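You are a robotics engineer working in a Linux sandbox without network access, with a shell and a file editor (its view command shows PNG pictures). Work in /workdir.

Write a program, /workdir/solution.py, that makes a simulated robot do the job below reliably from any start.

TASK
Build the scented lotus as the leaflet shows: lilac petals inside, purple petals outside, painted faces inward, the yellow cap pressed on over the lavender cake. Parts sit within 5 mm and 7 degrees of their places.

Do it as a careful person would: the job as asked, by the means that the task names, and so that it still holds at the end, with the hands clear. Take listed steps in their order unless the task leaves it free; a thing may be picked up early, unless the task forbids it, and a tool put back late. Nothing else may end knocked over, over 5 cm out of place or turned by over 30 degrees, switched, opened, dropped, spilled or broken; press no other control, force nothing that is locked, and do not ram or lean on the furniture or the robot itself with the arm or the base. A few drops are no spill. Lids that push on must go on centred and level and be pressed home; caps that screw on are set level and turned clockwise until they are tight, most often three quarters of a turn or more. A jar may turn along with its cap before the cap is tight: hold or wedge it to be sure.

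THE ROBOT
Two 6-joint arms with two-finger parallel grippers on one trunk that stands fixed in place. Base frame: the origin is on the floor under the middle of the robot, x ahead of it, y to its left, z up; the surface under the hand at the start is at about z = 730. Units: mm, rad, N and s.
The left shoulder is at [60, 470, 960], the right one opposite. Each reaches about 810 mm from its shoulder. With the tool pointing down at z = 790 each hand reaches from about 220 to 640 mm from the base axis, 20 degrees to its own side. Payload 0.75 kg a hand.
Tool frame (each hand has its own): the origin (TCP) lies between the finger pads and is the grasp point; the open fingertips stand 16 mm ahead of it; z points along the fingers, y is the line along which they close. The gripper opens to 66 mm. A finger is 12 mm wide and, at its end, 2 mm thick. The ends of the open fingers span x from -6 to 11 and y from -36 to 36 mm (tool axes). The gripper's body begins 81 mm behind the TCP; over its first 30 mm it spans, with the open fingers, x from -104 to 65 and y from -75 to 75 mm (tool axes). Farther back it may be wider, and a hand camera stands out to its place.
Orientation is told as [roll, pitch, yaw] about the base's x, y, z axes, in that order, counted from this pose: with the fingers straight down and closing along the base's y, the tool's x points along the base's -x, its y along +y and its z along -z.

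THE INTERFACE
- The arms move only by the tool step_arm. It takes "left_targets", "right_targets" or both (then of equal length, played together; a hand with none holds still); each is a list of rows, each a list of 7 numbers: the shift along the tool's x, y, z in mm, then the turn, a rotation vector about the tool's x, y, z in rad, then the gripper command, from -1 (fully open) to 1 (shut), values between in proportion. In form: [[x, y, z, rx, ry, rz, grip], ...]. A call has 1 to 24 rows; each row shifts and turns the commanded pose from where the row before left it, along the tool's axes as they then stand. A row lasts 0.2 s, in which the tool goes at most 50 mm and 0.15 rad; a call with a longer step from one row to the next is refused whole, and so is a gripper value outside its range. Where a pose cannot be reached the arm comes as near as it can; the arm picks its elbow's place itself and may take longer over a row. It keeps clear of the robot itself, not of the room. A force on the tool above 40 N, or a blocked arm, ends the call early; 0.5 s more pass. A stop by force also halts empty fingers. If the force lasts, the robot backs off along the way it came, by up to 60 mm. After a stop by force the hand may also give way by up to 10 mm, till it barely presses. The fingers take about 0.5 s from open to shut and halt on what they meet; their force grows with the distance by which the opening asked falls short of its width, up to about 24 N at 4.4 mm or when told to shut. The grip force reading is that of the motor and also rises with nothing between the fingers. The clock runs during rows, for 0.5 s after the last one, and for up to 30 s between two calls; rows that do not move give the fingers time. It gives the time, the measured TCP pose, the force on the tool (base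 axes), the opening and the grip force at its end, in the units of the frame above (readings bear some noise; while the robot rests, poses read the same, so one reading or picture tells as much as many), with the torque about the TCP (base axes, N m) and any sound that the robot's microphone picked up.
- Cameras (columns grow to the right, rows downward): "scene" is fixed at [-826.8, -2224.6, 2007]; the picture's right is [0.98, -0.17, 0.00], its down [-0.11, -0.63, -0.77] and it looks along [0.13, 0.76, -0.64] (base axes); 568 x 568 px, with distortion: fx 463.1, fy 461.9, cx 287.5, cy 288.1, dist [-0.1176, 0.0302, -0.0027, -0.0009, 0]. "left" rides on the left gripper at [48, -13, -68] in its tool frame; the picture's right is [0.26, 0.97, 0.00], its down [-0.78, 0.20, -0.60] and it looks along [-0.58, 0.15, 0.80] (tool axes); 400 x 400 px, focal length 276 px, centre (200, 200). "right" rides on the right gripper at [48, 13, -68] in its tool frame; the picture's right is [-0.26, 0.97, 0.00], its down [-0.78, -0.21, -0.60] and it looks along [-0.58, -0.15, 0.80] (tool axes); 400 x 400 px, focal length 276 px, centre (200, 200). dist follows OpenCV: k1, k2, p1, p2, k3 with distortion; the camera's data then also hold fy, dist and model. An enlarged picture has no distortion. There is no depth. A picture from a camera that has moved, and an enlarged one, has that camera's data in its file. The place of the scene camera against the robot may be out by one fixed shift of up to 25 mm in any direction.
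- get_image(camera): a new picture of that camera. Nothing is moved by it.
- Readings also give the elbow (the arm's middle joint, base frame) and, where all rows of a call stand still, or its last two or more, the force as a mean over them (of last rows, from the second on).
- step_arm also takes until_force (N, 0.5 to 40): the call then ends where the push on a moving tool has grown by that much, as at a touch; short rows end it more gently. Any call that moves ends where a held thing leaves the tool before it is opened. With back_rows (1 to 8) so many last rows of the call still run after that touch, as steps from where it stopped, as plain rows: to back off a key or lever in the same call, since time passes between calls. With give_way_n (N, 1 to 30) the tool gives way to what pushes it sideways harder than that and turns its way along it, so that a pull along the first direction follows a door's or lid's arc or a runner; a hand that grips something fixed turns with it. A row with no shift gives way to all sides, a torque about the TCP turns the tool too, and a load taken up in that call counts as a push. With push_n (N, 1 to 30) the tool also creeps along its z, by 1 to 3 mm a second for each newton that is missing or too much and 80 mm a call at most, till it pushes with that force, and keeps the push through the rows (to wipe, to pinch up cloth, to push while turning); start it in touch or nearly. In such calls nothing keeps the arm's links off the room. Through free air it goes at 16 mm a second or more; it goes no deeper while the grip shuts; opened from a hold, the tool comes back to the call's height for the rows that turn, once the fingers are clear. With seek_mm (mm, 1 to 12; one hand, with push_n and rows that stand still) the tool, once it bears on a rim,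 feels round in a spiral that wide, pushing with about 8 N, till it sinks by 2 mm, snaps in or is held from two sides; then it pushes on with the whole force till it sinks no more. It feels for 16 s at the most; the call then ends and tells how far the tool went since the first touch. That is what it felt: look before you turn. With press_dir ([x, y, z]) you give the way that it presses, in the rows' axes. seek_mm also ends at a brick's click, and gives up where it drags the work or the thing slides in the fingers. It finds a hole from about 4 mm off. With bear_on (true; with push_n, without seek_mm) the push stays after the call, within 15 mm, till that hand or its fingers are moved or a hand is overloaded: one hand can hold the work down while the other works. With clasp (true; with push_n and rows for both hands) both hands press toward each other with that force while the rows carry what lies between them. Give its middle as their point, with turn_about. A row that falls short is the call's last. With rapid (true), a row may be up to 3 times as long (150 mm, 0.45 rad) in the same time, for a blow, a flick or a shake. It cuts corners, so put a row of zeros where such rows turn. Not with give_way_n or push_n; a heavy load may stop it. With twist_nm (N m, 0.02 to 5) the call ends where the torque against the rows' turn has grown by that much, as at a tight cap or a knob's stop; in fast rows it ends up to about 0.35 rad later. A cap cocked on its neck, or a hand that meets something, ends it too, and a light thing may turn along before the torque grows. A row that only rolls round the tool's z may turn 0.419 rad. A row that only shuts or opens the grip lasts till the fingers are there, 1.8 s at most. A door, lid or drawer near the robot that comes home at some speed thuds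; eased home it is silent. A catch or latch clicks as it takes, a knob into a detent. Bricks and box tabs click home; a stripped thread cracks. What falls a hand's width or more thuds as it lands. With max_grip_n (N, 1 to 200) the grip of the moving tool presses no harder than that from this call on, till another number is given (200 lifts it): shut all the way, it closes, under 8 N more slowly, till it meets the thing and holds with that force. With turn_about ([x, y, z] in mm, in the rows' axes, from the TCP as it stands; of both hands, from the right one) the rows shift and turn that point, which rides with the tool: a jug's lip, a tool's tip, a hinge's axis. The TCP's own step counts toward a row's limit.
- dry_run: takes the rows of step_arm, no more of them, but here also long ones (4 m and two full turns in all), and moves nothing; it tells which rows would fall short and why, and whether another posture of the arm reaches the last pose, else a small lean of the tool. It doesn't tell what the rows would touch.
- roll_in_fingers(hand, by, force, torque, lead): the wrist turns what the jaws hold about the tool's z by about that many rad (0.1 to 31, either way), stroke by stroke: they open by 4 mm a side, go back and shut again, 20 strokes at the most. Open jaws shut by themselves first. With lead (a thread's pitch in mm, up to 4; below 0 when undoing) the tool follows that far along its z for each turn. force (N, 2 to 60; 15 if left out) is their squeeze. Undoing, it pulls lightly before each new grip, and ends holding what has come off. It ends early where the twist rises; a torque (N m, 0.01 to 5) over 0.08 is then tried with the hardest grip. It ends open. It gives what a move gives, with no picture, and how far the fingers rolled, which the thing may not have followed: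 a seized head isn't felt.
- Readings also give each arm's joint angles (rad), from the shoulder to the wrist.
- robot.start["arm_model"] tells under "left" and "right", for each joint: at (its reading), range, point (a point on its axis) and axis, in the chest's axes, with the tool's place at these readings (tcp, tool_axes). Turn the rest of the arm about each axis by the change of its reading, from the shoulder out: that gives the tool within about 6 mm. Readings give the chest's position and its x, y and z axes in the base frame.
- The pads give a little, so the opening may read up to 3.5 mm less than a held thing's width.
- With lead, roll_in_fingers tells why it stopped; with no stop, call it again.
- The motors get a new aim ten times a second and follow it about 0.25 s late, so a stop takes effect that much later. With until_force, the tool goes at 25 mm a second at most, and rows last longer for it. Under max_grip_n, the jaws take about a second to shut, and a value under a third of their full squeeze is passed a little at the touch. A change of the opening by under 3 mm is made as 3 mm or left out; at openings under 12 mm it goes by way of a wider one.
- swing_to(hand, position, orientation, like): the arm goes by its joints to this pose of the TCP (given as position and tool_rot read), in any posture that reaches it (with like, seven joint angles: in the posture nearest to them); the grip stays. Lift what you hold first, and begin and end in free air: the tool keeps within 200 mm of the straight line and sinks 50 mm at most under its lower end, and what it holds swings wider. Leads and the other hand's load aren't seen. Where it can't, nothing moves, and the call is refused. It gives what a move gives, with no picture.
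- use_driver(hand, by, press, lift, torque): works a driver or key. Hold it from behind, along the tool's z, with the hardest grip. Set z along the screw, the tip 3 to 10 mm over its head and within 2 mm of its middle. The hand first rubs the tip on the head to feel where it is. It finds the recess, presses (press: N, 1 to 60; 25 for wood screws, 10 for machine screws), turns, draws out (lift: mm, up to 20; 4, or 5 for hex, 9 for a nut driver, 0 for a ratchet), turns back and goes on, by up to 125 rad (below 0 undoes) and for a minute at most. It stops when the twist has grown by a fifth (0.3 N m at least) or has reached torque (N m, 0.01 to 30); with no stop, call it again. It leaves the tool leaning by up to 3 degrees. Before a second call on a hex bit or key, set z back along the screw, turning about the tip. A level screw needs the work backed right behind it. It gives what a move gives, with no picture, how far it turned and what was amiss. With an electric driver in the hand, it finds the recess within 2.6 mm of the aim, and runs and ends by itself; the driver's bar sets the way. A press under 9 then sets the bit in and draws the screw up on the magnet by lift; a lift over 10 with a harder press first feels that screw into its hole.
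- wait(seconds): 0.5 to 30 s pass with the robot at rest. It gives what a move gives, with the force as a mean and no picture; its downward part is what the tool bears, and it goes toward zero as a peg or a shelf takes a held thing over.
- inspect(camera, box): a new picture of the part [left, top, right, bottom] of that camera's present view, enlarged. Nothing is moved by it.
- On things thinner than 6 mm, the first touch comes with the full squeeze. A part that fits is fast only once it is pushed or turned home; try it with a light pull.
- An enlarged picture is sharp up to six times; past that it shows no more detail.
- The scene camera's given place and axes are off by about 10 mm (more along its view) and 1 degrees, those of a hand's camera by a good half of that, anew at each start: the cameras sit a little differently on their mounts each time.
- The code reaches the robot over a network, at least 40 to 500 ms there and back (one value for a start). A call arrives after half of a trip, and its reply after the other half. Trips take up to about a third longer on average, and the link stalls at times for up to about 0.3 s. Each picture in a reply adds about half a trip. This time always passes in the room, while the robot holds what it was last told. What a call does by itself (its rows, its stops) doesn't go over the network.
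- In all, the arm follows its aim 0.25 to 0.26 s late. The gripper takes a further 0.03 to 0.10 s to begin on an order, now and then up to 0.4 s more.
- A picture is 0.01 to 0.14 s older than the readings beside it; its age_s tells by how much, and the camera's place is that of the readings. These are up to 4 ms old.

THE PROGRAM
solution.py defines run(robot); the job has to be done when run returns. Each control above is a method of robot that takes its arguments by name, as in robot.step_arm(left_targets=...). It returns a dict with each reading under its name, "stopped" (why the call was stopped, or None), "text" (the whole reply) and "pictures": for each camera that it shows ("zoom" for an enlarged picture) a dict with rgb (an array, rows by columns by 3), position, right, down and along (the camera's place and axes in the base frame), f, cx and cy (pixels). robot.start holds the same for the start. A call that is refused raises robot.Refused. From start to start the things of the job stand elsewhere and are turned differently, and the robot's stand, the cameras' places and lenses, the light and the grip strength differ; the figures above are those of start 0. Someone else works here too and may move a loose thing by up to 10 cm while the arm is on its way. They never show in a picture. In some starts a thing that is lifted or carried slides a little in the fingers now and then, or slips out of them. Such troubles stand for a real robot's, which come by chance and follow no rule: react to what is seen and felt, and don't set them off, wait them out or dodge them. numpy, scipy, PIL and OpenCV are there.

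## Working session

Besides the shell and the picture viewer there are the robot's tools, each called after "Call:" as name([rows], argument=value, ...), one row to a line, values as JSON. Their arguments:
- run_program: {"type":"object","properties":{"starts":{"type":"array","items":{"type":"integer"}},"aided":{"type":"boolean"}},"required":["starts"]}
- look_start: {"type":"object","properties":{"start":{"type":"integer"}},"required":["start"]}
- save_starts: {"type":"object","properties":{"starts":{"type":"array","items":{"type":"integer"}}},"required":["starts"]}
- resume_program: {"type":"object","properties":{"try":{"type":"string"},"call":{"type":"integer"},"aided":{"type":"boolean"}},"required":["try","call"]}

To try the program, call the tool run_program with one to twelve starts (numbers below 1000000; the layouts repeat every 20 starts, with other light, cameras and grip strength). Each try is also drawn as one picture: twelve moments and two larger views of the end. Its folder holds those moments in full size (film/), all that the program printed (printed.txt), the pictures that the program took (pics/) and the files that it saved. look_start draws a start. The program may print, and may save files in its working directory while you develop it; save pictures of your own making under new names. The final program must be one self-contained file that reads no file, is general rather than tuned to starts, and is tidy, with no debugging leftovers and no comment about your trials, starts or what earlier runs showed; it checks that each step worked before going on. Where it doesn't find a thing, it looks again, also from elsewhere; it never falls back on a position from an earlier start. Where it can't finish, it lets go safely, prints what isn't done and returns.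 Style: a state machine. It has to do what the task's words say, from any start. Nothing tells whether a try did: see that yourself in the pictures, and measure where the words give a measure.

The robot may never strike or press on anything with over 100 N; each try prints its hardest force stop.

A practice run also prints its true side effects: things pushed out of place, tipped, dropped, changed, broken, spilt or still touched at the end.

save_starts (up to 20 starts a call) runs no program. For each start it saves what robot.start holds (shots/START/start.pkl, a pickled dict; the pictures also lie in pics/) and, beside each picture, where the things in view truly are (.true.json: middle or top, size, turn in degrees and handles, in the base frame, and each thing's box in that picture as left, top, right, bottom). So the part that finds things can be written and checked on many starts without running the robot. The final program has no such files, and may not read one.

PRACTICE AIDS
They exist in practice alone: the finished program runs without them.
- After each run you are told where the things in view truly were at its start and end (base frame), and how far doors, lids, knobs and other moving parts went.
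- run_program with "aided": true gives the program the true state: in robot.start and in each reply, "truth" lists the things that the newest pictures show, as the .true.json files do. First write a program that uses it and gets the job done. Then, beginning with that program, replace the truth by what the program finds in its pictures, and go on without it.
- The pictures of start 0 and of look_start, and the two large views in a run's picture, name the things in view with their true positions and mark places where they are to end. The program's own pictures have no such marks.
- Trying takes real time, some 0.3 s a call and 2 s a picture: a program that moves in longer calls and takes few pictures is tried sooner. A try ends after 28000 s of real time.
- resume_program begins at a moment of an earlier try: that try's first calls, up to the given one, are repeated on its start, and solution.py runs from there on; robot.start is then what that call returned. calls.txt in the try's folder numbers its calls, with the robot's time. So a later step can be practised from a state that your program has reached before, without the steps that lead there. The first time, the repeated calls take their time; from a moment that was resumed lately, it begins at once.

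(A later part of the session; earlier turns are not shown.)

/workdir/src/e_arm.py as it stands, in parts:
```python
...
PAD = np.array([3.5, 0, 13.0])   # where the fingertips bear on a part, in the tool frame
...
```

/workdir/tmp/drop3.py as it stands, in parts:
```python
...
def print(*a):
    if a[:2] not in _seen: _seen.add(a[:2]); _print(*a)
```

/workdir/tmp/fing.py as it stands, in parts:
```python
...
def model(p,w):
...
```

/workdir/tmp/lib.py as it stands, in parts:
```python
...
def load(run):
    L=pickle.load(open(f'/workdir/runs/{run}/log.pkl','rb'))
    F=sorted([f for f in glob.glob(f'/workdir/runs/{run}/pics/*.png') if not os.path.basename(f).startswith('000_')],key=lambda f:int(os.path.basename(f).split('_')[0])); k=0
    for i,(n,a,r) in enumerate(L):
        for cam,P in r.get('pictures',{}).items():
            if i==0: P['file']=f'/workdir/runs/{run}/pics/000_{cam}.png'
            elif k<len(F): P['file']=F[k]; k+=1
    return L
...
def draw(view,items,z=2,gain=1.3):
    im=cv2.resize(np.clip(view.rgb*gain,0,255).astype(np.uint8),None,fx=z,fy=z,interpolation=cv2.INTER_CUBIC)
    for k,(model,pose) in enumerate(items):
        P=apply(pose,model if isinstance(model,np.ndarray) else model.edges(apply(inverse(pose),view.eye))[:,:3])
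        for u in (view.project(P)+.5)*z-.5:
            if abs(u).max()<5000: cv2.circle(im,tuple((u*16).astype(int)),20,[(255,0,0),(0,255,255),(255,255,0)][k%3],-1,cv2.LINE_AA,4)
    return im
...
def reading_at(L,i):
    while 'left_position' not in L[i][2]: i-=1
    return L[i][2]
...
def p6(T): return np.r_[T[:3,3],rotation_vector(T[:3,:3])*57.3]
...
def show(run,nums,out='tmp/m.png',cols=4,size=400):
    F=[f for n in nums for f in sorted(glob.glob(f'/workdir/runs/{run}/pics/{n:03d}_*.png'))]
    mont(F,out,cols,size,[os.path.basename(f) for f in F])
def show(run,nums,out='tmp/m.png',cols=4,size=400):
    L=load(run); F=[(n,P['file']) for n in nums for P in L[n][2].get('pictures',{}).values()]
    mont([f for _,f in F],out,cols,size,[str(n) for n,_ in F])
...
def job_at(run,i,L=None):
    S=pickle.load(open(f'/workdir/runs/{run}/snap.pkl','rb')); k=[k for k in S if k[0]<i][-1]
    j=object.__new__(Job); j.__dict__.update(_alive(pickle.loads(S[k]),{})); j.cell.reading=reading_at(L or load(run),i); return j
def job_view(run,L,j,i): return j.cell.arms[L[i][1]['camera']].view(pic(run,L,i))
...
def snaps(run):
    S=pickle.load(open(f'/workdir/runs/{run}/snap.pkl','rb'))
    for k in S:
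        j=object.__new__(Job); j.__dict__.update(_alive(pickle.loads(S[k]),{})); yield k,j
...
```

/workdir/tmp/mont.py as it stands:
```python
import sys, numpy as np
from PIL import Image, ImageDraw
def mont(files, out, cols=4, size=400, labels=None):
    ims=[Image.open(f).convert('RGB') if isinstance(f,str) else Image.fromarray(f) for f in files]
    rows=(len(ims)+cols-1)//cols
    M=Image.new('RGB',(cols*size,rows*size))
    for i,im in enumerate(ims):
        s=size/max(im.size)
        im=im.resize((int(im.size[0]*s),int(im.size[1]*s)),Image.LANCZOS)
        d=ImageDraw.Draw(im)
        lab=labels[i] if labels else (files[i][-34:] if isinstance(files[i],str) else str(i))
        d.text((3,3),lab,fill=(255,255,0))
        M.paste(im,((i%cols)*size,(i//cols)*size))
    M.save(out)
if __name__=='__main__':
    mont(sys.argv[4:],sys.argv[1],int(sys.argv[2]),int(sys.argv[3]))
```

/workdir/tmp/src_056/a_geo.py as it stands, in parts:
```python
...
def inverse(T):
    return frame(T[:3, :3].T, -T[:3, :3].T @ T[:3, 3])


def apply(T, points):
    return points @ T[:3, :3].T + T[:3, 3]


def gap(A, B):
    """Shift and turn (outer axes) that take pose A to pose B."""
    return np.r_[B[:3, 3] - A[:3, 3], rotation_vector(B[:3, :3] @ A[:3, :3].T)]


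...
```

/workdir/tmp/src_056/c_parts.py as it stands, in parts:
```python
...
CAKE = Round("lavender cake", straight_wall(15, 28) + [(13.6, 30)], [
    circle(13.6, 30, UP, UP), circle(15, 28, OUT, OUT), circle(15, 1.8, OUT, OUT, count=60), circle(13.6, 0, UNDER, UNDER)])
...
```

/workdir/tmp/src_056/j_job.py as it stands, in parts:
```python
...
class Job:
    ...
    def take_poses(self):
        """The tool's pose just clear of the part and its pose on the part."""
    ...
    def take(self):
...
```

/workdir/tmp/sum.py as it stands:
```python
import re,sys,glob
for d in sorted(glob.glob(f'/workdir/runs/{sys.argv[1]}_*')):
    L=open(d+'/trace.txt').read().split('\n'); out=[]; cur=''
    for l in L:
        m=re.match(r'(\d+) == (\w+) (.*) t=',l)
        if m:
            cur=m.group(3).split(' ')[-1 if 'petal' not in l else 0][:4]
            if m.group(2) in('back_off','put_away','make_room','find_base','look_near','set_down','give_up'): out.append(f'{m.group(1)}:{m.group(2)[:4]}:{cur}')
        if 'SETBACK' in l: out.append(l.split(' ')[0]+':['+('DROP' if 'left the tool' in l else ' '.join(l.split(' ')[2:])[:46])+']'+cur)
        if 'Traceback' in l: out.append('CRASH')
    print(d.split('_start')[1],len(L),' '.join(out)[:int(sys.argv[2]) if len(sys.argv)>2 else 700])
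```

Call:
run_program(starts=[238,239,240,241,242,243,244,245,250,252,253,257])

```text
start 238: the program ran to its end; ended at 1401 s after 681 calls; force stops 0; side effects: none; picture: runs/056_start238/film.png
truly, at the start (base frame, mm): scent cup middle [362.0, 400.0, 752.0], turned 72.0 degrees; lavender cake middle [556.0, 298.0, 754.0], turned -143.0 degrees; lilac petal middle [308.0, 255.0, 810.0], turned -90.0 degrees; lilac petal middle [368.0, 292.0, 810.0], turned -90.0 degrees; lilac petal middle [428.0, 329.0, 810.0], turned -90.0 degrees; lilac petal middle [488.0, 366.0, 810.0], turned -90.0 degrees; lilac petal middle [548.0, 403.0, 810.0], turned -90.0 degrees; purple petal middle [301.0, -195.0, 825.0], turned -90.0 degrees; purple petal middle [361.0, -232.0, 825.0], turned -90.0 degrees; purple petal middle [421.0, -269.0, 825.0], turned -90.0 degrees; purple petal middle [481.0, -306.0, 825.0], turned -90.0 degrees; purple petal middle [541.0, -343.0, 825.0], turned -90.0 degrees; flower heart cap middle [371.0, -134.0, 754.0], turned -21.0 degrees; lotus base middle [465.0, 30.0, 764.0], turned -90.0 degrees; grey craft board middle [430.0, 30.0, 744.0], turned -90.0 degrees; scented lotus leaflet middle [756.0, -53.0, 863.0], turned -91.0 degrees
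truly, at the end (base frame, mm): scent cup middle [462.0, 24.0, 776.0], turned -178.0 degrees; lilac petal middle [417.0, 56.0, 833.0], turned 54.0 degrees; lilac petal middle [417.0, -8.0, 833.0], turned 126.0 degrees; lilac petal middle [478.0, -28.0, 833.0], turned -162.0 degrees; lilac petal middle [516.0, 24.0, 833.0], turned -90.0 degrees; lilac petal middle [478.0, 76.0, 833.0], turned -18.0 degrees; purple petal middle [348.0, 23.0, 835.0], turned 90.0 degrees; purple petal middle [426.0, 132.0, 835.0], turned 18.0 degrees; purple petal middle [553.0, 92.0, 835.0], turned -54.0 degrees; purple petal middle [554.0, -42.0, 835.0], turned -126.0 degrees; purple petal middle [427.0, -84.0, 835.0], turned 162.0 degrees; flower heart cap middle [462.0, 24.0, 798.0], turned 120.0 degrees
Setback: the lavender cake is not between the fingers
The lotus is built.
last: 679 == stop purple petal t=1393 built 13

start 239: the program ran to its end; ended at 1299 s after 648 calls; force stops 0; side effects: none; picture: runs/056_start239/film.png
truly, at the start (base frame, mm): scent cup middle [517.0, 263.0, 752.0], turned -179.0 degrees; lavender cake middle [280.0, 154.0, 754.0], turned 70.0 degrees; lilac petal middle [308.0, 255.0, 810.0], turned -90.0 degrees; lilac petal middle [368.0, 292.0, 810.0], turned -90.0 degrees; lilac petal middle [428.0, 329.0, 810.0], turned -90.0 degrees; lilac petal middle [488.0, 366.0, 810.0], turned -90.0 degrees; lilac petal middle [548.0, 403.0, 810.0], turned -90.0 degrees; purple petal middle [301.0, -195.0, 825.0], turned -90.0 degrees; purple petal middle [361.0, -232.0, 825.0], turned -90.0 degrees; purple petal middle [421.0, -269.0, 825.0], turned -90.0 degrees; purple petal middle [481.0, -306.0, 825.0], turned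 -90.0 degrees; purple petal middle [541.0, -343.0, 825.0], turned -90.0 degrees; flower heart cap middle [563.0, -192.0, 754.0], turned -102.0 degrees; lotus base middle [465.0, 30.0, 764.0], turned -90.0 degrees; grey craft board middle [430.0, 30.0, 744.0], turned -90.0 degrees
truly, at the end (base frame, mm): scent cup middle [465.0, 23.0, 776.0], turned 43.0 degrees; lilac petal middle [421.0, 55.0, 833.0], turned 54.0 degrees; lilac petal middle [420.0, -9.0, 833.0], turned 126.0 degrees; lilac petal middle [482.0, -29.0, 833.0], turned -162.0 degrees; lilac petal middle [520.0, 23.0, 833.0], turned -90.0 degrees; lilac petal middle [482.0, 75.0, 833.0], turned -18.0 degrees; purple petal middle [351.0, 22.0, 835.0], turned 90.0 degrees; purple petal middle [429.0, 131.0, 835.0], turned 18.0 degrees; purple petal middle [557.0, 90.0, 835.0], turned -54.0 degrees; purple petal middle [557.0, -44.0, 835.0], turned -126.0 degrees; purple petal middle [430.0, -85.0, 835.0], turned 162.0 degrees; flower heart cap middle [465.0, 23.0, 798.0], turned -110.0 degrees
The lotus is built.
last: 646 == stop purple petal t=1292 built 13

start 240: the program ran to its end; ended at 1513 s after 639 calls; force stops 0; side effects: none; picture: runs/056_start240/film.png
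truly, at the start (base frame, mm): scent cup middle [455.0, 189.0, 752.0], turned 164.0 degrees; lavender cake middle [514.0, 219.0, 754.0], turned 73.0 degrees; lilac petal middle [428.0, 329.0, 810.0], turned -90.0 degrees; lilac petal middle [488.0, 366.0, 810.0], turned -90.0 degrees; lilac petal middle [548.0, 403.0, 810.0], turned -90.0 degrees; purple petal middle [301.0, -195.0, 825.0], turned -90.0 degrees; purple petal middle [361.0, -232.0, 825.0], turned -90.0 degrees; purple petal middle [421.0, -269.0, 825.0], turned -90.0 degrees; purple petal middle [481.0, -306.0, 825.0], turned -90.0 degrees; purple petal middle [541.0, -343.0, 825.0], turned -90.0 degrees; flower heart cap middle [329.0, -321.0, 754.0], turned -47.0 degrees; lotus base middle [465.0, 30.0, 764.0], turned -90.0 degrees; grey craft board middle [430.0, 30.0, 744.0], turned -90.0 degrees; scented lotus leaflet middle [731.0, 67.0, 863.0], turned -87.0 degrees
truly, at the end (base frame, mm): scent cup middle [462.0, 21.0, 776.0], turned -13.0 degrees; lilac petal middle [417.0, 52.0, 833.0], turned 54.0 degrees; lilac petal middle [417.0, -12.0, 833.0], turned 126.0 degrees; lilac petal middle [479.0, -31.0, 833.0], turned -162.0 degrees; lilac petal middle [516.0, 21.0, 833.0], turned -90.0 degrees; lilac petal middle [478.0, 73.0, 833.0], turned -18.0 degrees; purple petal middle [348.0, 19.0, 835.0], turned 90.0 degrees; purple petal middle [425.0, 128.0, 835.0], turned 18.0 degrees; purple petal middle [553.0, 89.0, 835.0], turned -54.0 degrees; purple petal middle [554.0, -46.0, 835.0], turned -126.0 degrees; purple petal middle [428.0, -88.0, 835.0], turned 162.0 degrees; flower heart cap middle [462.0, 21.0, 798.0], turned -105.0 degrees
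The lotus is built.
last: 637 == stop purple petal t=1504 built 13

start 241: the program ran to its end; ended at 1501 s after 653 calls; force stops 0; side effects: none; picture: runs/056_start241/film.png
truly, at the start (base frame, mm): scent cup middle [314.0, 340.0, 752.0], turned -128.0 degrees; lavender cake middle [349.0, 220.0, 754.0], turned -21.0 degrees; lilac petal middle [308.0, 255.0, 810.0], turned -90.0 degrees; lilac petal middle [368.0, 292.0, 810.0], turned -90.0 degrees; lilac petal middle [428.0, 329.0, 810.0], turned -90.0 degrees; lilac petal middle [488.0, 366.0, 810.0], turned -90.0 degrees; lilac petal middle [548.0, 403.0, 810.0], turned -90.0 degrees; purple petal middle [301.0, -195.0, 825.0], turned -90.0 degrees; purple petal middle [361.0, -232.0, 825.0], turned -90.0 degrees; purple petal middle [421.0, -269.0, 825.0], turned -90.0 degrees; purple petal middle [481.0, -306.0, 825.0], turned -90.0 degrees; purple petal middle [541.0, -343.0, 825.0], turned -90.0 degrees; flower heart cap middle [465.0, -132.0, 754.0], turned -61.0 degrees; lotus base middle [465.0, 30.0, 764.0], turned -90.0 degrees; grey craft board middle [430.0, 30.0, 744.0], turned -90.0 degrees; scented lotus leaflet middle [742.0, 122.0, 863.0], turned -89.0 degrees
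truly, at the end (base frame, mm): scent cup middle [460.0, 22.0, 776.0], turned -43.0 degrees; lilac petal middle [415.0, 54.0, 833.0], turned 54.0 degrees; lilac petal middle [416.0, -11.0, 833.0], turned 126.0 degrees; lilac petal middle [477.0, -30.0, 833.0], turned -162.0 degrees; lilac petal middle [514.0, 22.0, 833.0], turned -90.0 degrees; lilac petal middle [476.0, 74.0, 833.0], turned -18.0 degrees; purple petal middle [346.0, 21.0, 835.0], turned 90.0 degrees; purple petal middle [423.0, 130.0, 835.0], turned 18.0 degrees; purple petal middle [551.0, 90.0, 835.0], turned -54.0 degrees; purple petal middle [552.0, -44.0, 835.0], turned -126.0 degrees; purple petal middle [426.0, -86.0, 835.0], turned 162.0 degrees; flower heart cap middle [460.0, 22.0, 798.0], turned -98.0 degrees
The lotus is built.
last: 651 == stop purple petal t=1492 built 13

start 242: the program ran to its end; ended at 1370 s after 683 calls; force stops 0; side effects: none; picture: runs/056_start242/film.png
truly, at the start (base frame, mm): scent cup middle [506.0, 282.0, 752.0], turned 91.0 degrees; lavender cake middle [584.0, 333.0, 754.0], turned -136.0 degrees; lilac petal middle [358.0, 305.0, 810.0], turned -90.0 degrees; lilac petal middle [418.0, 342.0, 810.0], turned -90.0 degrees; lilac petal middle [478.0, 379.0, 810.0], turned -90.0 degrees; lilac petal middle [538.0, 416.0, 810.0], turned -90.0 degrees; lilac petal middle [598.0, 453.0, 810.0], turned -90.0 degrees; purple petal middle [351.0, -145.0, 825.0], turned -90.0 degrees; purple petal middle [411.0, -182.0, 825.0], turned -90.0 degrees; purple petal middle [471.0, -219.0, 825.0], turned -90.0 degrees; purple petal middle [531.0, -256.0, 825.0], turned -90.0 degrees; purple petal middle [591.0, -293.0, 825.0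], turned -90.0 degrees; flower heart cap middle [472.0, -75.0, 754.0], turned 153.0 degrees; grey craft board middle [480.0, 80.0, 744.0], turned -90.0 degrees; lotus base middle [515.0, 80.0, 764.0], turned -90.0 degrees
truly, at the end (base frame, mm): scent cup middle [517.0, 74.0, 776.0], turned -71.0 degrees; lilac petal middle [472.0, 107.0, 833.0], turned 54.0 degrees; lilac petal middle [472.0, 43.0, 833.0], turned 126.0 degrees; lilac petal middle [533.0, 23.0, 833.0], turned -162.0 degrees; lilac petal middle [571.0, 75.0, 833.0], turned -90.0 degrees; lilac petal middle [533.0, 127.0, 833.0], turned -18.0 degrees; purple petal middle [403.0, 75.0, 835.0], turned 90.0 degrees; purple petal middle [481.0, 183.0, 835.0], turned 18.0 degrees; purple petal middle [608.0, 142.0, 835.0], turned -54.0 degrees; purple petal middle [609.0, 9.0, 835.0], turned -126.0 degrees; purple petal middle [482.0, -33.0, 835.0], turned 162.0 degrees; flower heart cap middle [517.0, 74.0, 798.0], turned -176.0 degrees
The lotus is built.
last: 681 == stop purple petal t=1362 built 13

start 243: the program ran to its end; ended at 1746 s after 788 calls; force stops 0; side effects: none; picture: runs/056_start243/film.png
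truly, at the start (base frame, mm): scent cup middle [288.0, 85.0, 752.0], turned 139.0 degrees; lavender cake middle [363.0, 182.0, 754.0], turned 166.0 degrees; lilac petal middle [308.0, 255.0, 810.0], turned -90.0 degrees; lilac petal middle [368.0, 292.0, 810.0], turned -90.0 degrees; lilac petal middle [428.0, 329.0, 810.0], turned -90.0 degrees; lilac petal middle [488.0, 366.0, 810.0], turned -90.0 degrees; purple petal middle [301.0, -195.0, 825.0], turned -90.0 degrees; purple petal middle [361.0, -232.0, 825.0], turned -90.0 degrees; purple petal middle [421.0, -269.0, 825.0], turned -90.0 degrees; purple petal middle [481.0, -306.0, 825.0], turned -90.0 degrees; purple petal middle [541.0, -343.0, 825.0], turned -90.0 degrees; flower heart cap middle [575.0, -206.0, 754.0], turned -27.0 degrees; lotus base middle [465.0, 30.0, 764.0], turned -90.0 degrees; grey craft board middle [430.0, 30.0, 744.0], turned -90.0 degrees
truly, at the end (base frame, mm): scent cup middle [462.0, 25.0, 776.0], turned 16.0 degrees; lilac petal middle [418.0, 57.0, 833.0], turned 54.0 degrees; lilac petal middle [418.0, -8.0, 833.0], turned 126.0 degrees; lilac petal middle [480.0, -28.0, 833.0], turned -162.0 degrees; lilac petal middle [517.0, 24.0, 833.0], turned -90.0 degrees; lilac petal middle [479.0, 76.0, 833.0], turned -18.0 degrees; purple petal middle [349.0, 24.0, 835.0], turned 90.0 degrees; purple petal middle [427.0, 132.0, 835.0], turned 18.0 degrees; purple petal middle [554.0, 91.0, 835.0], turned -54.0 degrees; purple petal middle [555.0, -42.0, 835.0], turned -126.0 degrees; purple petal middle [428.0, -84.0, 835.0], turned 162.0 degrees; flower heart cap middle [462.0, 25.0, 798.0], turned -16.0 degrees
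Setback: the lavender cake does not sit home
The lotus is built.
last: 786 == stop purple petal t=1738 built 13

start 244: the program ran to its end; ended at 1759 s after 701 calls; force stops 0; side effects: none; picture: runs/056_start244/film.png
truly, at the start (base frame, mm): scent cup middle [394.0, 392.0, 752.0], turned -175.0 degrees; lavender cake middle [509.0, 197.0, 754.0], turned 170.0 degrees; lilac petal middle [308.0, 255.0, 810.0], turned -90.0 degrees; lilac petal middle [368.0, 292.0, 810.0], turned -90.0 degrees; lilac petal middle [428.0, 329.0, 810.0], turned -90.0 degrees; lilac petal middle [488.0, 366.0, 810.0], turned -90.0 degrees; lilac petal middle [548.0, 403.0, 810.0], turned -90.0 degrees; purple petal middle [301.0, -195.0, 825.0], turned -90.0 degrees; purple petal middle [361.0, -232.0, 825.0], turned -90.0 degrees; purple petal middle [421.0, -269.0, 825.0], turned -90.0 degrees; purple petal middle [481.0, -306.0, 825.0], turned -90.0 degrees; purple petal middle [541.0, -343.0, 825.0], turned -90.0 degrees; flower heart cap middle [460.0, -181.0, 754.0], turned -175.0 degrees; lotus base middle [465.0, 30.0, 764.0], turned -90.0 degrees; grey craft board middle [430.0, 30.0, 744.0], turned -90.0 degrees; scented lotus leaflet middle [761.0, 49.0, 863.0], turned -78.0 degrees
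truly, at the end (base frame, mm): scent cup middle [458.0, 23.0, 776.0], turned -144.0 degrees; lilac petal middle [413.0, 54.0, 833.0], turned 54.0 degrees; lilac petal middle [414.0, -9.0, 833.0], turned 126.0 degrees; lilac petal middle [476.0, -29.0, 833.0], turned -162.0 degrees; lilac petal middle [513.0, 23.0, 833.0], turned -90.0 degrees; lilac petal middle [475.0, 75.0, 833.0], turned -18.0 degrees; purple petal middle [345.0, 22.0, 835.0], turned 90.0 degrees; purple petal middle [422.0, 131.0, 835.0], turned 18.0 degrees; purple petal middle [549.0, 91.0, 835.0], turned -54.0 degrees; purple petal middle [551.0, -43.0, 835.0], turned -126.0 degrees; purple petal middle [424.0, -86.0, 835.0], turned 162.0 degrees; flower heart cap middle [458.0, 23.0, 798.0], turned -22.0 degrees
The lotus is built.
last: 699 == stop purple petal t=1749 built 13

start 245: the program ran to its end; ended at 1425 s after 709 calls; force stops 0; side effects: none; picture: runs/056_start245/film.png
truly, at the start (base frame, mm): scent cup middle [596.0, 365.0, 752.0], turned 36.0 degrees; lavender cake middle [446.0, 266.0, 754.0], turned 36.0 degrees; lilac petal middle [308.0, 305.0, 810.0], turned -90.0 degrees; lilac petal middle [368.0, 342.0, 810.0], turned -90.0 degrees; lilac petal middle [428.0, 379.0, 810.0], turned -90.0 degrees; lilac petal middle [488.0, 416.0, 810.0], turned -90.0 degrees; lilac petal middle [548.0, 453.0, 810.0], turned -90.0 degrees; purple petal middle [301.0, -145.0, 825.0], turned -90.0 degrees; purple petal middle [361.0, -182.0, 825.0], turned -90.0 degrees; purple petal middle [421.0, -219.0, 825.0], turned -90.0 degrees; purple petal middle [481.0, -256.0, 825.0], turned -90.0 degrees; purple petal middle [541.0, -293.0, 825.0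], turned -90.0 degrees; flower heart cap middle [382.0, -109.0, 754.0], turned 110.0 degrees; lotus base middle [465.0, 80.0, 764.0], turned -90.0 degrees; grey craft board middle [430.0, 80.0, 744.0], turned -90.0 degrees; scented lotus leaflet middle [756.0, 14.0, 863.0], turned -88.0 degrees
truly, at the end (base frame, mm): scent cup middle [464.0, 74.0, 776.0], turned 17.0 degrees; lilac petal middle [419.0, 106.0, 833.0], turned 54.0 degrees; lilac petal middle [419.0, 42.0, 833.0], turned 126.0 degrees; lilac petal middle [480.0, 22.0, 833.0], turned -162.0 degrees; lilac petal middle [518.0, 73.0, 833.0], turned -90.0 degrees; lilac petal middle [481.0, 126.0, 833.0], turned -18.0 degrees; purple petal middle [350.0, 74.0, 835.0], turned 90.0 degrees; purple petal middle [429.0, 182.0, 835.0], turned 18.0 degrees; purple petal middle [556.0, 140.0, 835.0], turned -54.0 degrees; purple petal middle [555.0, 7.0, 835.0], turned -126.0 degrees; purple petal middle [428.0, -34.0, 835.0], turned 162.0 degrees; flower heart cap middle [464.0, 74.0, 798.0], turned -21.0 degrees
Setback: the left arm was stopped: stopped in row 8 (left hand): the held thing left the tool; the commanded pose is no
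The lotus is built.
last: 707 == stop purple petal t=1417 built 13

start 250: the program ran to its end; ended at 1424 s after 679 calls; force stops 0; side effects: none; picture: runs/056_start250/film.png
truly, at the start (base frame, mm): scent cup middle [351.0, 226.0, 752.0], turned -20.0 degrees; lavender cake middle [317.0, 29.0, 754.0], turned -36.0 degrees; lilac petal middle [308.0, 255.0, 810.0], turned -90.0 degrees; lilac petal middle [368.0, 292.0, 810.0], turned -90.0 degrees; lilac petal middle [428.0, 329.0, 810.0], turned -90.0 degrees; lilac petal middle [488.0, 366.0, 810.0], turned -90.0 degrees; lilac petal middle [548.0, 403.0, 810.0], turned -90.0 degrees; purple petal middle [301.0, -195.0, 825.0], turned -90.0 degrees; purple petal middle [361.0, -232.0, 825.0], turned -90.0 degrees; purple petal middle [421.0, -269.0, 825.0], turned -90.0 degrees; purple petal middle [481.0, -306.0, 825.0], turned -90.0 degrees; purple petal middle [541.0, -343.0, 825.0], turned -90.0 degrees; flower heart cap middle [563.0, -154.0, 754.0], turned -44.0 degrees; lotus base middle [465.0, 30.0, 764.0], turned -90.0 degrees; grey craft board middle [430.0, 30.0, 744.0], turned -90.0 degrees
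truly, at the end (base frame, mm): scent cup middle [464.0, 23.0, 776.0], turned -133.0 degrees; lilac petal middle [420.0, 55.0, 833.0], turned 54.0 degrees; lilac petal middle [420.0, -9.0, 833.0], turned 126.0 degrees; lilac petal middle [481.0, -29.0, 833.0], turned -162.0 degrees; lilac petal middle [519.0, 23.0, 833.0], turned -90.0 degrees; lilac petal middle [481.0, 75.0, 833.0], turned -18.0 degrees; purple petal middle [351.0, 23.0, 835.0], turned 90.0 degrees; purple petal middle [429.0, 131.0, 835.0], turned 18.0 degrees; purple petal middle [556.0, 89.0, 835.0], turned -54.0 degrees; purple petal middle [556.0, -44.0, 835.0], turned -126.0 degrees; purple petal middle [429.0, -85.0, 835.0], turned 162.0 degrees; flower heart cap middle [464.0, 23.0, 798.0], turned -14.0 degrees
The lotus is built.
last: 677 == stop purple petal t=1416 built 13

start 252: the program ran to its end; ended at 1485 s after 660 calls; force stops 0; side effects: none; picture: runs/056_start252/film.png
truly, at the start (base frame, mm): scent cup middle [485.0, 452.0, 749.0], turned 17.0 degrees; lavender cake middle [498.0, 228.0, 754.0], turned -152.0 degrees; lilac petal middle [308.0, 255.0, 810.0], turned -90.0 degrees; lilac petal middle [368.0, 292.0, 810.0], turned -90.0 degrees; lilac petal middle [428.0, 329.0, 810.0], turned -90.0 degrees; lilac petal middle [488.0, 366.0, 810.0], turned -90.0 degrees; lilac petal middle [548.0, 403.0, 810.0], turned -90.0 degrees; purple petal middle [301.0, -195.0, 825.0], turned -90.0 degrees; purple petal middle [361.0, -232.0, 825.0], turned -90.0 degrees; purple petal middle [421.0, -269.0, 825.0], turned -90.0 degrees; purple petal middle [481.0, -306.0, 825.0], turned -90.0 degrees; purple petal middle [541.0, -343.0, 825.0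], turned -90.0 degrees; flower heart cap middle [449.0, -197.0, 754.0], turned 68.0 degrees; grey craft board middle [430.0, 30.0, 744.0], turned -90.0 degrees; lotus base middle [465.0, 30.0, 764.0], turned -90.0 degrees
truly, at the end (base frame, mm): scent cup middle [465.0, 22.0, 776.0], turned -79.0 degrees; lilac petal middle [419.0, 54.0, 833.0], turned 54.0 degrees; lilac petal middle [420.0, -11.0, 833.0], turned 126.0 degrees; lilac petal middle [481.0, -30.0, 833.0], turned -162.0 degrees; lilac petal middle [519.0, 22.0, 833.0], turned -90.0 degrees; lilac petal middle [481.0, 74.0, 833.0], turned -18.0 degrees; purple petal middle [351.0, 21.0, 835.0], turned 90.0 degrees; purple petal middle [428.0, 130.0, 835.0], turned 18.0 degrees; purple petal middle [556.0, 90.0, 835.0], turned -54.0 degrees; purple petal middle [556.0, -45.0, 835.0], turned -126.0 degrees; purple petal middle [430.0, -86.0, 835.0], turned 162.0 degrees; flower heart cap middle [465.0, 22.0, 798.0], turned -69.0 degrees
The lotus is built.
last: 658 == stop purple petal t=1476 built 13

start 253: the program ran to its end; ended at 1391 s after 655 calls; force stops 0; side effects: none; picture: runs/056_start253/film.png
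truly, at the start (base frame, mm): scent cup middle [522.0, 252.0, 752.0], turned 53.0 degrees; lavender cake middle [304.0, -32.0, 754.0], turned -174.0 degrees; lilac petal middle [308.0, 255.0, 810.0], turned -90.0 degrees; lilac petal middle [368.0, 292.0, 810.0], turned -90.0 degrees; lilac petal middle [428.0, 329.0, 810.0], turned -90.0 degrees; lilac petal middle [488.0, 366.0, 810.0], turned -90.0 degrees; lilac petal middle [548.0, 403.0, 810.0], turned -90.0 degrees; purple petal middle [301.0, -195.0, 825.0], turned -90.0 degrees; purple petal middle [361.0, -232.0, 825.0], turned -90.0 degrees; purple petal middle [421.0, -269.0, 825.0], turned -90.0 degrees; purple petal middle [481.0, -306.0, 825.0], turned -90.0 degrees; purple petal middle [541.0, -343.0, 825.0], turned -90.0 degrees; flower heart cap middle [403.0, -139.0, 754.0], turned 105.0 degrees; lotus base middle [465.0, 30.0, 764.0], turned -90.0 degrees; grey craft board middle [430.0, 30.0, 744.0], turned -90.0 degrees
truly, at the end (base frame, mm): scent cup middle [465.0, 28.0, 776.0], turned -83.0 degrees; lilac petal middle [420.0, 59.0, 833.0], turned 55.0 degrees; lilac petal middle [421.0, -5.0, 833.0], turned 127.0 degrees; lilac petal middle [482.0, -24.0, 833.0], turned -161.0 degrees; lilac petal middle [520.0, 29.0, 833.0], turned -89.0 degrees; lilac petal middle [481.0, 80.0, 833.0], turned -17.0 degrees; purple petal middle [351.0, 26.0, 835.0], turned 91.0 degrees; purple petal middle [428.0, 135.0, 835.0], turned 19.0 degrees; purple petal middle [556.0, 96.0, 835.0], turned -53.0 degrees; purple petal middle [558.0, -38.0, 835.0], turned -125.0 degrees; purple petal middle [431.0, -81.0, 835.0], turned 163.0 degrees; flower heart cap middle [465.0, 28.0, 798.0], turned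 -53.0 degrees
The lotus is built.
last: 653 == stop purple petal t=1383 built 13

start 257: the program ran to its end; ended at 1755 s after 864 calls; force stops 0; side effects: none; picture: runs/056_start257/film.png
truly, at the start (base frame, mm): scent cup middle [455.0, 505.0, 752.0], turned 65.0 degrees; lavender cake middle [588.0, 440.0, 754.0], turned -130.0 degrees; lilac petal middle [358.0, 355.0, 810.0], turned -90.0 degrees; lilac petal middle [418.0, 392.0, 810.0], turned -90.0 degrees; lilac petal middle [478.0, 429.0, 810.0], turned -90.0 degrees; lilac petal middle [538.0, 466.0, 810.0], turned -90.0 degrees; lilac petal middle [598.0, 503.0, 810.0], turned -90.0 degrees; purple petal middle [351.0, -95.0, 825.0], turned -90.0 degrees; purple petal middle [411.0, -132.0, 825.0], turned -90.0 degrees; purple petal middle [471.0, -169.0, 825.0], turned -90.0 degrees; purple petal middle [531.0, -206.0, 825.0], turned -90.0 degrees; purple petal middle [591.0, -243.0, 825.0], turned -90.0 degrees; flower heart cap middle [313.0, -8.0, 754.0], turned -107.0 degrees; grey craft board middle [480.0, 130.0, 744.0], turned -90.0 degrees; lotus base middle [515.0, 130.0, 764.0], turned -90.0 degrees
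truly, at the end (base frame, mm): scent cup middle [511.0, 111.0, 776.0], turned -178.0 degrees; lilac petal middle [468.0, 144.0, 833.0], turned 53.0 degrees; lilac petal middle [467.0, 80.0, 833.0], turned 125.0 degrees; lilac petal middle [528.0, 59.0, 833.0], turned -163.0 degrees; lilac petal middle [566.0, 111.0, 833.0], turned -91.0 degrees; lilac petal middle [529.0, 164.0, 833.0], turned -19.0 degrees; purple petal middle [398.0, 113.0, 835.0], turned 89.0 degrees; purple petal middle [478.0, 220.0, 835.0], turned 17.0 degrees; purple petal middle [604.0, 178.0, 835.0], turned -55.0 degrees; purple petal middle [603.0, 44.0, 835.0], turned -127.0 degrees; purple petal middle [476.0, 4.0, 835.0], turned 161.0 degrees; flower heart cap middle [511.0, 111.0, 798.0], turned -47.0 degrees
Setback: the left arm was stopped: stopped in row 4 (left hand): the held thing left the tool; the commanded pose is no
Setback: the lavender cake does not show in the hand
The lotus is built.
last: 862 == stop purple petal t=1746 built 13
```

```bash
cd /workdir && python3 tmp/sum.py 056 170; for s in 238 243 245 257; do echo == $s; grep -B9 -A9 SETBACK runs/056_start$s/trace.txt | grep -v posture | cut -c1-150 | head -48; done
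```

```text
238 575 107:[the lavender cake is not between the fingers]cake 400:back:lila
239 567 271:back:lila
240 555 
241 562 321:back:lila
242 567 
243 640 184:back:cake 191:back:cake 210:[the lavender cake does not sit home]cake 211:look:cake
244 570 416:back:lila
245 598 70:[DROP]cup 73:look:cup 498:back:purp
250 593 283:back:lila 427:back:purp
252 560 378:back:lila
253 561 228:back:lila
257 699 109:[DROP]cake 115:[the lavender cake does not show in the hand]cake 118:look:cake 212:back:cap 247:back:lila 380:back:lila
== 238
86 == examine lavender cake t=171
93 examined [561.5 289.2 755.2] [-0. -0.  1.] [560.6 289.1 755. ]
93 == plan lavender cake t=182
93 grasp left [-0.2  0.  -1. ] 0.59 49.00 [463.6  24.8 771.1]
93 == approach lavender cake t=182
99 loose 0.75 246 [ 0.2  0.5  3.1  0.4 -0.3  0. ] [561.7 289.6 758.3]
99 == take lavender cake t=200
107 grip 0.00 18.70
107 SETBACK the lavender cake is not between the fingers
107 == recover lavender cake t=216
110 == choose lavender cake t=222
110 == examine lavender cake t=222
119 examined [573.  289.7 754.3] [-0. -0.  1.] [571.5 289.5 754.7]
119 == plan lavender cake t=235
119 grasp left [ 0.2  0.  -1. ] 0.65 49.00 [463.6  24.8 771.1]
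119 == approach lavender cake t=235
124 loose 0.76 308 [-0.3 -1.3  2.  -0.2 -0.   0. ] [572.7 288.5 756.3]
== 243
197 == press lavender cake t=452
198 lower -0.50 0 [-1.5 -3.2 10.9] [ 5.  10.8 10.6] 30.50 None
198 == release lavender cake t=454
201 == choose lavender cake t=458
201 == check lavender cake t=458
206 base 0.68 1054 [-1.2  0.6 -0.6 -0.1  0.2  0. ]
206 seated lavender cake 0.52 200 [-0.3 -0.1  3.6  1.5  5.4 -0. ]
210 base 0.69 1110 [ 1.7 -2.   1.3 -0.3 -0.3 -0.1]
210 seated lavender cake 0.48 400 [ 0.5 -0.2  2.8  3.8 -4.8  0. ]
210 SETBACK the lavender cake does not sit home
210 == recover lavender cake t=474
211 == choose lavender cake t=476
211 == look_near lavender cake t=476
219 found lavender cake (0.82 [467.2  31.5 781.3]) (0.28 [447.1   6.5 752.5]) (0.28 [488.2  40.2 753.3])
219 parts (lav [467.  32. 766.] 0) (yel [ 571. -203.  739.] 0) (lil [309. 259. 744.] 0) (lil [434. 330. 739.] 0) (lil [369. 293. 742.] 1) (lil [497. 3
219 == choose lavender cake t=493
219 == examine lavender cake t=493
227 examined [463.6  29.9 797.1] [-0.7  0.1  0.7] [462.1  31.6 796.3]
== 245
47 == examine scent cup t=87
57 examined [600.1 357.2 752.4] [ 0. -0.  1.] [595.4 354.3 773.9]
57 == plan scent cup t=109
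57 grasp left [ 0.3  0.  -0.9] 3.18 61.00 [463.9  75.1 764.9]
57 == approach scent cup t=109
62 loose 0.82 722 [ 0.4 -0.4  1.6 -0.  -0.2 -0. ] [600.4 356.8 754. ]
62 == take scent cup t=123
68 grip 40.90 12.30
70 SETBACK the left arm was stopped: stopped in row 8 (left hand): the held thing left the tool; the commanded pose is now the measured one
70 == recover scent cup t=139
73 == choose scent cup t=144
73 == look_near scent cup t=144
82 found scent cup (0.83 [601.6 355.4 762.9])
82 parts (sce [602. 355. 750.] 0) (lav [450. 260. 741.] 0) (yel [ 381. -112.  741.] 0) (lil [369. 338. 744.] -1) (lil [307. 302. 744.] -2) (lil [432. 
82 == choose scent cup t=161
82 == examine scent cup t=161
90 examined [602.1 355.6 752.2] [ 0. -0.  1.] [598.2 353.  773.9]
== 257
89 == examine lavender cake t=182
97 examined [576.8 443.3 755.6] [ 0. -0.  1.] [575.3 441.5 758. ]
97 == plan lavender cake t=196
97 grasp left [-0.5  0.  -0.9] 1.93 49.00 [506.9 133.4 771.5]
97 == approach lavender cake t=196
103 loose 0.73 260 [ 1.5 -1.   2.2  0.6 -0.1  0. ] [578.2 442.2 757.7]
103 == take lavender cake t=216
107 grip 28.50 3.60
109 SETBACK the left arm was stopped: stopped in row 4 (left hand): the held thing left the tool; the commanded pose is now the measured one
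109 == recover lavender cake t=227
111 == choose lavender cake t=230
111 == carry lavender cake t=230
113 == align lavender cake t=238
115 base 0.76 715 [-0.1 -2.1 -1.3  0.1  0.4  0. ]
115 SETBACK the lavender cake does not show in the hand
115 == recover lavender cake t=238
118 == choose lavender cake t=244
118 == look_near lavender cake t=244
127 found lavender cake
127 parts (yel [304. -10. 742.] 0) (lil [406. 394. 745.] -1) (lil [465. 431. 747.] -1) (lil [344. 356. 745.] 0) (lil [587. 507. 748.] 3) (lil [525. 46
127 == choose lavender cake t=262
127 == survey lavender cake t=262
146 found lavender cake (0.43 [580.5 445.3 756.5])
146 parts (lav [581. 445. 742.] 0) (yel [304. -10. 742.] 0) (lil [406. 394. 745.] -1) (lil [465. 431. 747.] -1) (lil [344. 356. 745.] 0) (lil [587. 50
```

```bash
cd /workdir && cat > tmp/t1.py <<'E'
exec(open('/workdir/tmp/lib.py').read())
ims=[]
for run,a,b in (('056_start238',99,108),('056_start257',103,112)):
    L=load(run); j=job_at(run,a+1,L); arm=j.cell.arms['left']; j.arm=arm
    above,tool=j.take_poses(); print(run,'level',j.cell.rig.level,'tool',p6(tool),'pad',apply(tool,PAD))
    for i in range(a,b):
        j.cell.reading=r=reading_at(L,i)
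        print(i,L[i][0],len(L[i][1].get('left_targets',[])),apply(arm.pose,PAD),gap(tool,arm.pose)*[1,1,1,57,57,57],r['left_wrist_force'],r['left_grip_width'],r['left_grasp_force'],r.get('heard'))
    for i in (a-1,a):
        j.cell.reading=reading_at(L,i); v=job_view(run,L,j,i); ims.append(cv2.resize(draw(v,[(CAKE,j.part.place)]),(500,500)))
cv2.imwrite('tmp/m.png',np.hstack(ims)[...,::-1])
E
python3 tmp/t1.py; awk '$1>=140 && $1<=200' runs/056_start243/trace.txt | grep -v posture | cut -c1-150
```

```text
056_start238 level 741.1075388866476 tool [ 561.66  283.94  781.46 -122.03 -122.08  -10.68] pad [561.66 289.64 769.26]
99 inspect 0 [562.05 282.98 809.17] [ 0.42 -6.68 39.9   0.06  0.11  0.08] [1.8, -0.6, 3.3] 49.0 0.2 None
100 step_arm 3 [562.38 282.45 815.37] [ 0.65 -7.24 46.08  0.25 -0.32 -0.02] [1.6, -0.1, -3.5] 49.0 0.1 None
101 step_arm 7 [561.3  289.88 768.13] [-0.38  0.25 -1.13 -0.06 -0.15  0.14] [0.7, -0.9, 2.8] 49.0 0.0 None
102 step_arm 4 [561.79 290.3  766.82] [ 0.15  0.65 -2.45  0.02  0.01  0.12] [-10.1, 3.6, 0.9] 49.0 0.0 None
103 step_arm 4 [563.63 290.91 770.88] [ 1.92  1.28  1.62 -0.06 -0.31  0.13] [4.9, -1.9, -3.3] 49.0 0.1 None
104 step_arm 4 [559.28 289.6  766.75] [-2.27 -0.02 -2.51 -0.09  0.54 -0.03] [-1.5, 1.0, 1.6] 49.0 0.0 None
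105 step_arm 4 [563.45 289.37 771.62] [ 1.67 -0.32  2.33  0.2  -0.52 -0.07] [6.8, -2.1, -3.6] 49.0 0.0 None
106 step_arm 3 [564.35 288.93 772.63] [ 2.52 -0.73  3.36  0.08 -0.78 -0.09] [2.2, -1.9, -0.1] 49.0 0.1 None
107 step_arm 9 [564.69 288.78 773.7 ] [ 2.83 -0.87  4.44  0.03 -0.88 -0.09] [3.9, -2.4, 0.4] 0.0 18.7 None
056_start257 level 741.5471162753373 tool [ 581.49  433.61  778.58  -88.23 -128.03  -22.  ] pad [578.22 442.2  768.74]
103 inspect 0 [585.51 422.24 807.08] [  7.27 -19.9   38.4   -0.31  -0.17   0.05] [2.9, 0.1, 2.9] 48.6 0.0 None
104 step_arm 7 [577.91 442.66 767.56] [-0.25  0.49 -1.18 -0.07  0.13  0.27] [4.1, -2.3, 1.2] 48.6 0.1 None
105 step_arm 4 [579.37 441.75 768.73] [ 1.08 -0.48 -0.01  0.05 -0.14 -0.29] [15.9, -3.3, -3.9] 48.6 0.0 None
106 step_arm 3 [579.69 442.07 769.41] [ 1.39 -0.17  0.66  0.16 -0.27 -0.23] [-7.7, 1.2, -1.5] 48.6 0.1 None
107 step_arm 9 [581.46 441.73 772.33] [ 3.11 -0.51  3.59  0.09 -0.36 -0.43] [-3.3, -0.6, 1.1] 28.5 3.6 None
108 step_arm 9 [584.15 439.82 782.44] [ 5.74 -2.33 13.79 -0.37 -0.72 -0.37] [-7.7, 2.6, 0.3] 19.8 0.0 None
109 swing_to 0 [584.1  439.84 783.08] [ 5.72 -2.32 14.43 -0.34 -0.68 -0.31] [4.8, -1.3, -1.1] 6.1 0.1 None
110 swing_to 0 [584.5  439.74 782.96] [ 6.09 -2.41 14.32 -0.37 -0.78 -0.35] [4.1, -0.3, 0.1] 0.0 4.7 None
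111 step_arm 6 [585.4  439.25 813.2 ] [ 6.99 -2.88 44.58 -0.48 -0.79 -0.4 ] [4.5, -0.5, -3.8] 0.0 4.5 None
154 parts (lav [365. 185. 739.] 0) (yel [ 571. -203.  739.] 0) (lil [309. 259. 744.] 0) (lil [434. 330. 739.] 0) (lil [369. 293. 742.] 1) (lil [497. 3
154 == choose scent cup t=362
154 == examine lavender cake t=362
162 examined [367.4 182.1 753.7] [-0. -0.  1.] [367.4 182.4 753.4]
162 == plan lavender cake t=381
162 grasp left [-0.2  0.  -1. ] 0.51 49.00 [465.3  30.1 769.3]
162 == approach lavender cake t=381
167 loose 0.76 258 [-0.7  0.4  1.  -0.1 -0.7 -0. ] [366.6 182.5 754.7]
167 == take lavender cake t=397
170 grip 30.00 5.20
171 == carry lavender cake t=408
173 == align lavender cake t=415
175 base 0.75 880 [ 0.9 -0.6 -0.6  0.1 -0.   0. ]
175 held 0.76 228 [ 2.8 -0.5 -0.8  0.6  4.   0.1]
175 held again 0.76 228 [ 2.8 -0.5 -0.8  0.6  4.   0.1]
175 held final 0.68 230 [ 0.2  0.  -0.5 -0.1  0.2 -0. ]
175 offset [ 1.3 -2.5 37.1] [-0.5  4.6  0.2]
176 == align lavender cake t=420
178 base 0.76 833 [ 0.6  0.4 -0.3  0.  -0.   0.1]
178 held 0.73 221 [ 4.8 -0.4 -2.  -0.   7.2 -0. ]
178 held again 0.76 210 [-12.4   0.5  -4.9  -1.  -30.7  -0.2]
178 held final 0.61 143 [ 0.9 -0.1  1.2 -0.1  2.5 -0. ]
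178 offset [-4.4 11.6 36.7] [  1.5 -28.5   0.3]
180 == align lavender cake t=429
182 base 0.76 868 [-0.3 -1.3  0.1 -0.1  0.  -0.1]
182 held 0.78 141 [ 0.6 -0.1 -1.1 -0.2  1.  -0.1]
182 held final 0.65 141 [ 0.2 -0.  -0.2  0.   0.2  0. ]
182 offset [-0.2 -0.9 39.6] [0.3 1.6 0.1]
182 == enter lavender cake t=429
183 lower 24.50 0.00 [-0.3  0.1 24.4] [4.3 6.1 1.3] 30.00 None
183 mouth [-0.3  0.1 24.4]
184 lower 12.00 0.00 [-0.7 -1.8 19.7] [-1.9  1.3  8.5] 30.20 None
184 == back_off lavender cake t=434
186 == align lavender cake t=437
188 base 0.76 855 [-0.7  0.4 -0.8  0.   0.1 -0. ]
188 held 0.75 135 [ 1.2 -0.2 -1.7 -0.2  1.6 -0. ]
188 held final 0.64 138 [ 0.3 -0.2 -0.8 -0.  -0.5  0. ]
188 offset [-0.   0.8 39.5] [ 0.4  0.8 -0.1]
188 == enter lavender cake t=437
189 lower 24.50 0.00 [-0.5  1.8 23.6] [5.9 8.8 1.4] 30.00 None
190 mouth [ 1.2  0.1 24.1]
191 lower 12.00 0.00 [-3.  -3.6 23. ] [2.4 4.3 8.3] 30.10 None
191 == back_off lavender cake t=444
193 == align lavender cake t=447
195 base 0.77 827 [ 1.   0.3  0.  -0.1  0.   0.1]
195 held 0.75 139 [ 1.1 -0.2 -0.4 -0.1  1.6  0. ]
195 held final 0.63 139 [ 0.5 -0.2 -0.   0.2  0.9  0.1]
195 offset [-1.1 -0.6 40. ] [-0.   2.5 -0.1]
195 == enter lavender cake t=447
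196 lower 24.50 0.00 [-0.6 -0.8 23.9] [3.2 5.5 2.8] 30.10 None
196 mouth [-0.6 -0.8 23.9]
197 lower 12.00 0.00 [-1.9  0.1 13.7] [-0.8 -0.3  4.3] 30.20 None
197 == press lavender cake t=452
198 lower -0.50 0 [-1.5 -3.2 10.9] [ 5.  10.8 10.6] 30.50 None
198 == release lavender cake t=454
```

View /workdir/tmp/m.png

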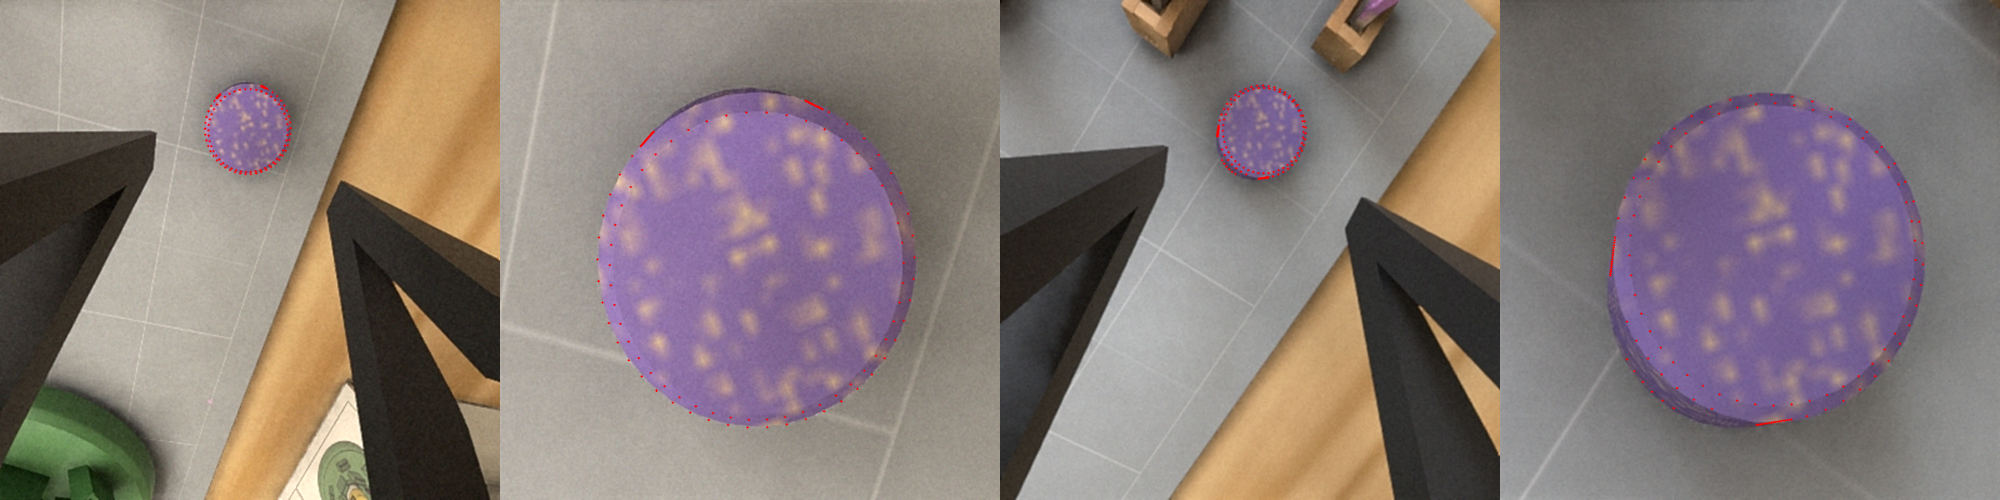

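```bash
cd /workdir && cat > tmp/t1.py <<'E'
exec(open('/workdir/tmp/lib.py').read())
np.set_printoptions(precision=1)
out={}
for run in sorted(glob.glob('runs/05[456]_start*')):
    run=os.path.basename(run); L=load(run); S=list(snaps(run))
    for n,(k,j) in enumerate(S):
        if k[1]!='take' or not j.is_round or j.grasp.take[2,2]<0 and 0: continue
        j.cell.reading=reading_at(L,k[0]); arm=j.arm; above,tool=j.take_poses(); seq=[]
        for i in range(k[0]+1,S[n+1][0][0]+1):
            j.cell.reading=reading_at(L,i); e=apply(inverse(tool)@arm.pose,PAD)-PAD
            if abs(e[2])<15: seq.append(e)
            if 'max_grip_n' in L[i][1]: break
        held=next((jj.held for kk,jj in S[n+1:n+8] if kk[1] in('enter','set_down')),None)
        h=np.nan if held is None else apply(inverse(held),PAD)[2]
        out.setdefault(j.part.model.name,[]).append(np.r_[seq[0],seq[-1],len(seq)-2,h])
for k,v in out.items():
    v=np.array(v); print(k,len(v),'cols: first xyz (z+ = deeper), after shut xyz, nudges, measured hold'); print(np.nanpercentile(v,[0,10,50,90,100],axis=0))
show('056_start243',[174,177,181,194,205,209,226],cols=4)
E
python3 tmp/t1.py
```

```text
scent cup 47 cols: first xyz (z+ = deeper), after shut xyz, nudges, measured hold
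[[-1.9 -2.9 -2.9 -2.8 -2.7 -3.3  0.  16.2]
 [-1.5 -1.8 -1.9 -1.7 -2.3 -1.2  0.  16.5]
 [ 0.3 -0.4 -0.7 -0.2 -0.2  0.4  1.  18.2]
 [ 2.2  1.6  0.2  1.3  1.4  1.9  4.  19.5]
 [ 4.1  2.2  1.1  3.4  2.7  2.9  4.  20.3]]
lavender cake 41 cols: first xyz (z+ = deeper), after shut xyz, nudges, measured hold
[[ -3.6  -2.   -3.  -11.   -1.9 -10.7   0.   12.8]
 [ -1.8  -1.   -1.5  -3.2  -1.3  -1.1   0.   23.9]
 [ -0.4   0.   -0.3  -0.4  -0.    0.3   1.   26.5]
 [  1.    1.3   1.2   1.    2.2   2.1   4.   27.4]
 [  1.5   1.8   3.    2.9   3.    4.    5.   28.2]]
yellow cap 39 cols: first xyz (z+ = deeper), after shut xyz, nudges, measured hold
[[-2.9 -2.3 -8.1 -4.8 -1.5 -4.   0.   9.6]
 [-1.5 -1.3 -1.5 -2.4 -1.2 -1.9  0.  11.3]
 [ 0.2  0.4 -0.3 -0.7  0.2  0.2  1.  12.7]
 [ 1.3  1.9  0.9  0.6  1.3  1.8  4.  14.7]
 [ 2.9  4.7  2.3  2.   1.8  3.9  5.  17.5]]
```

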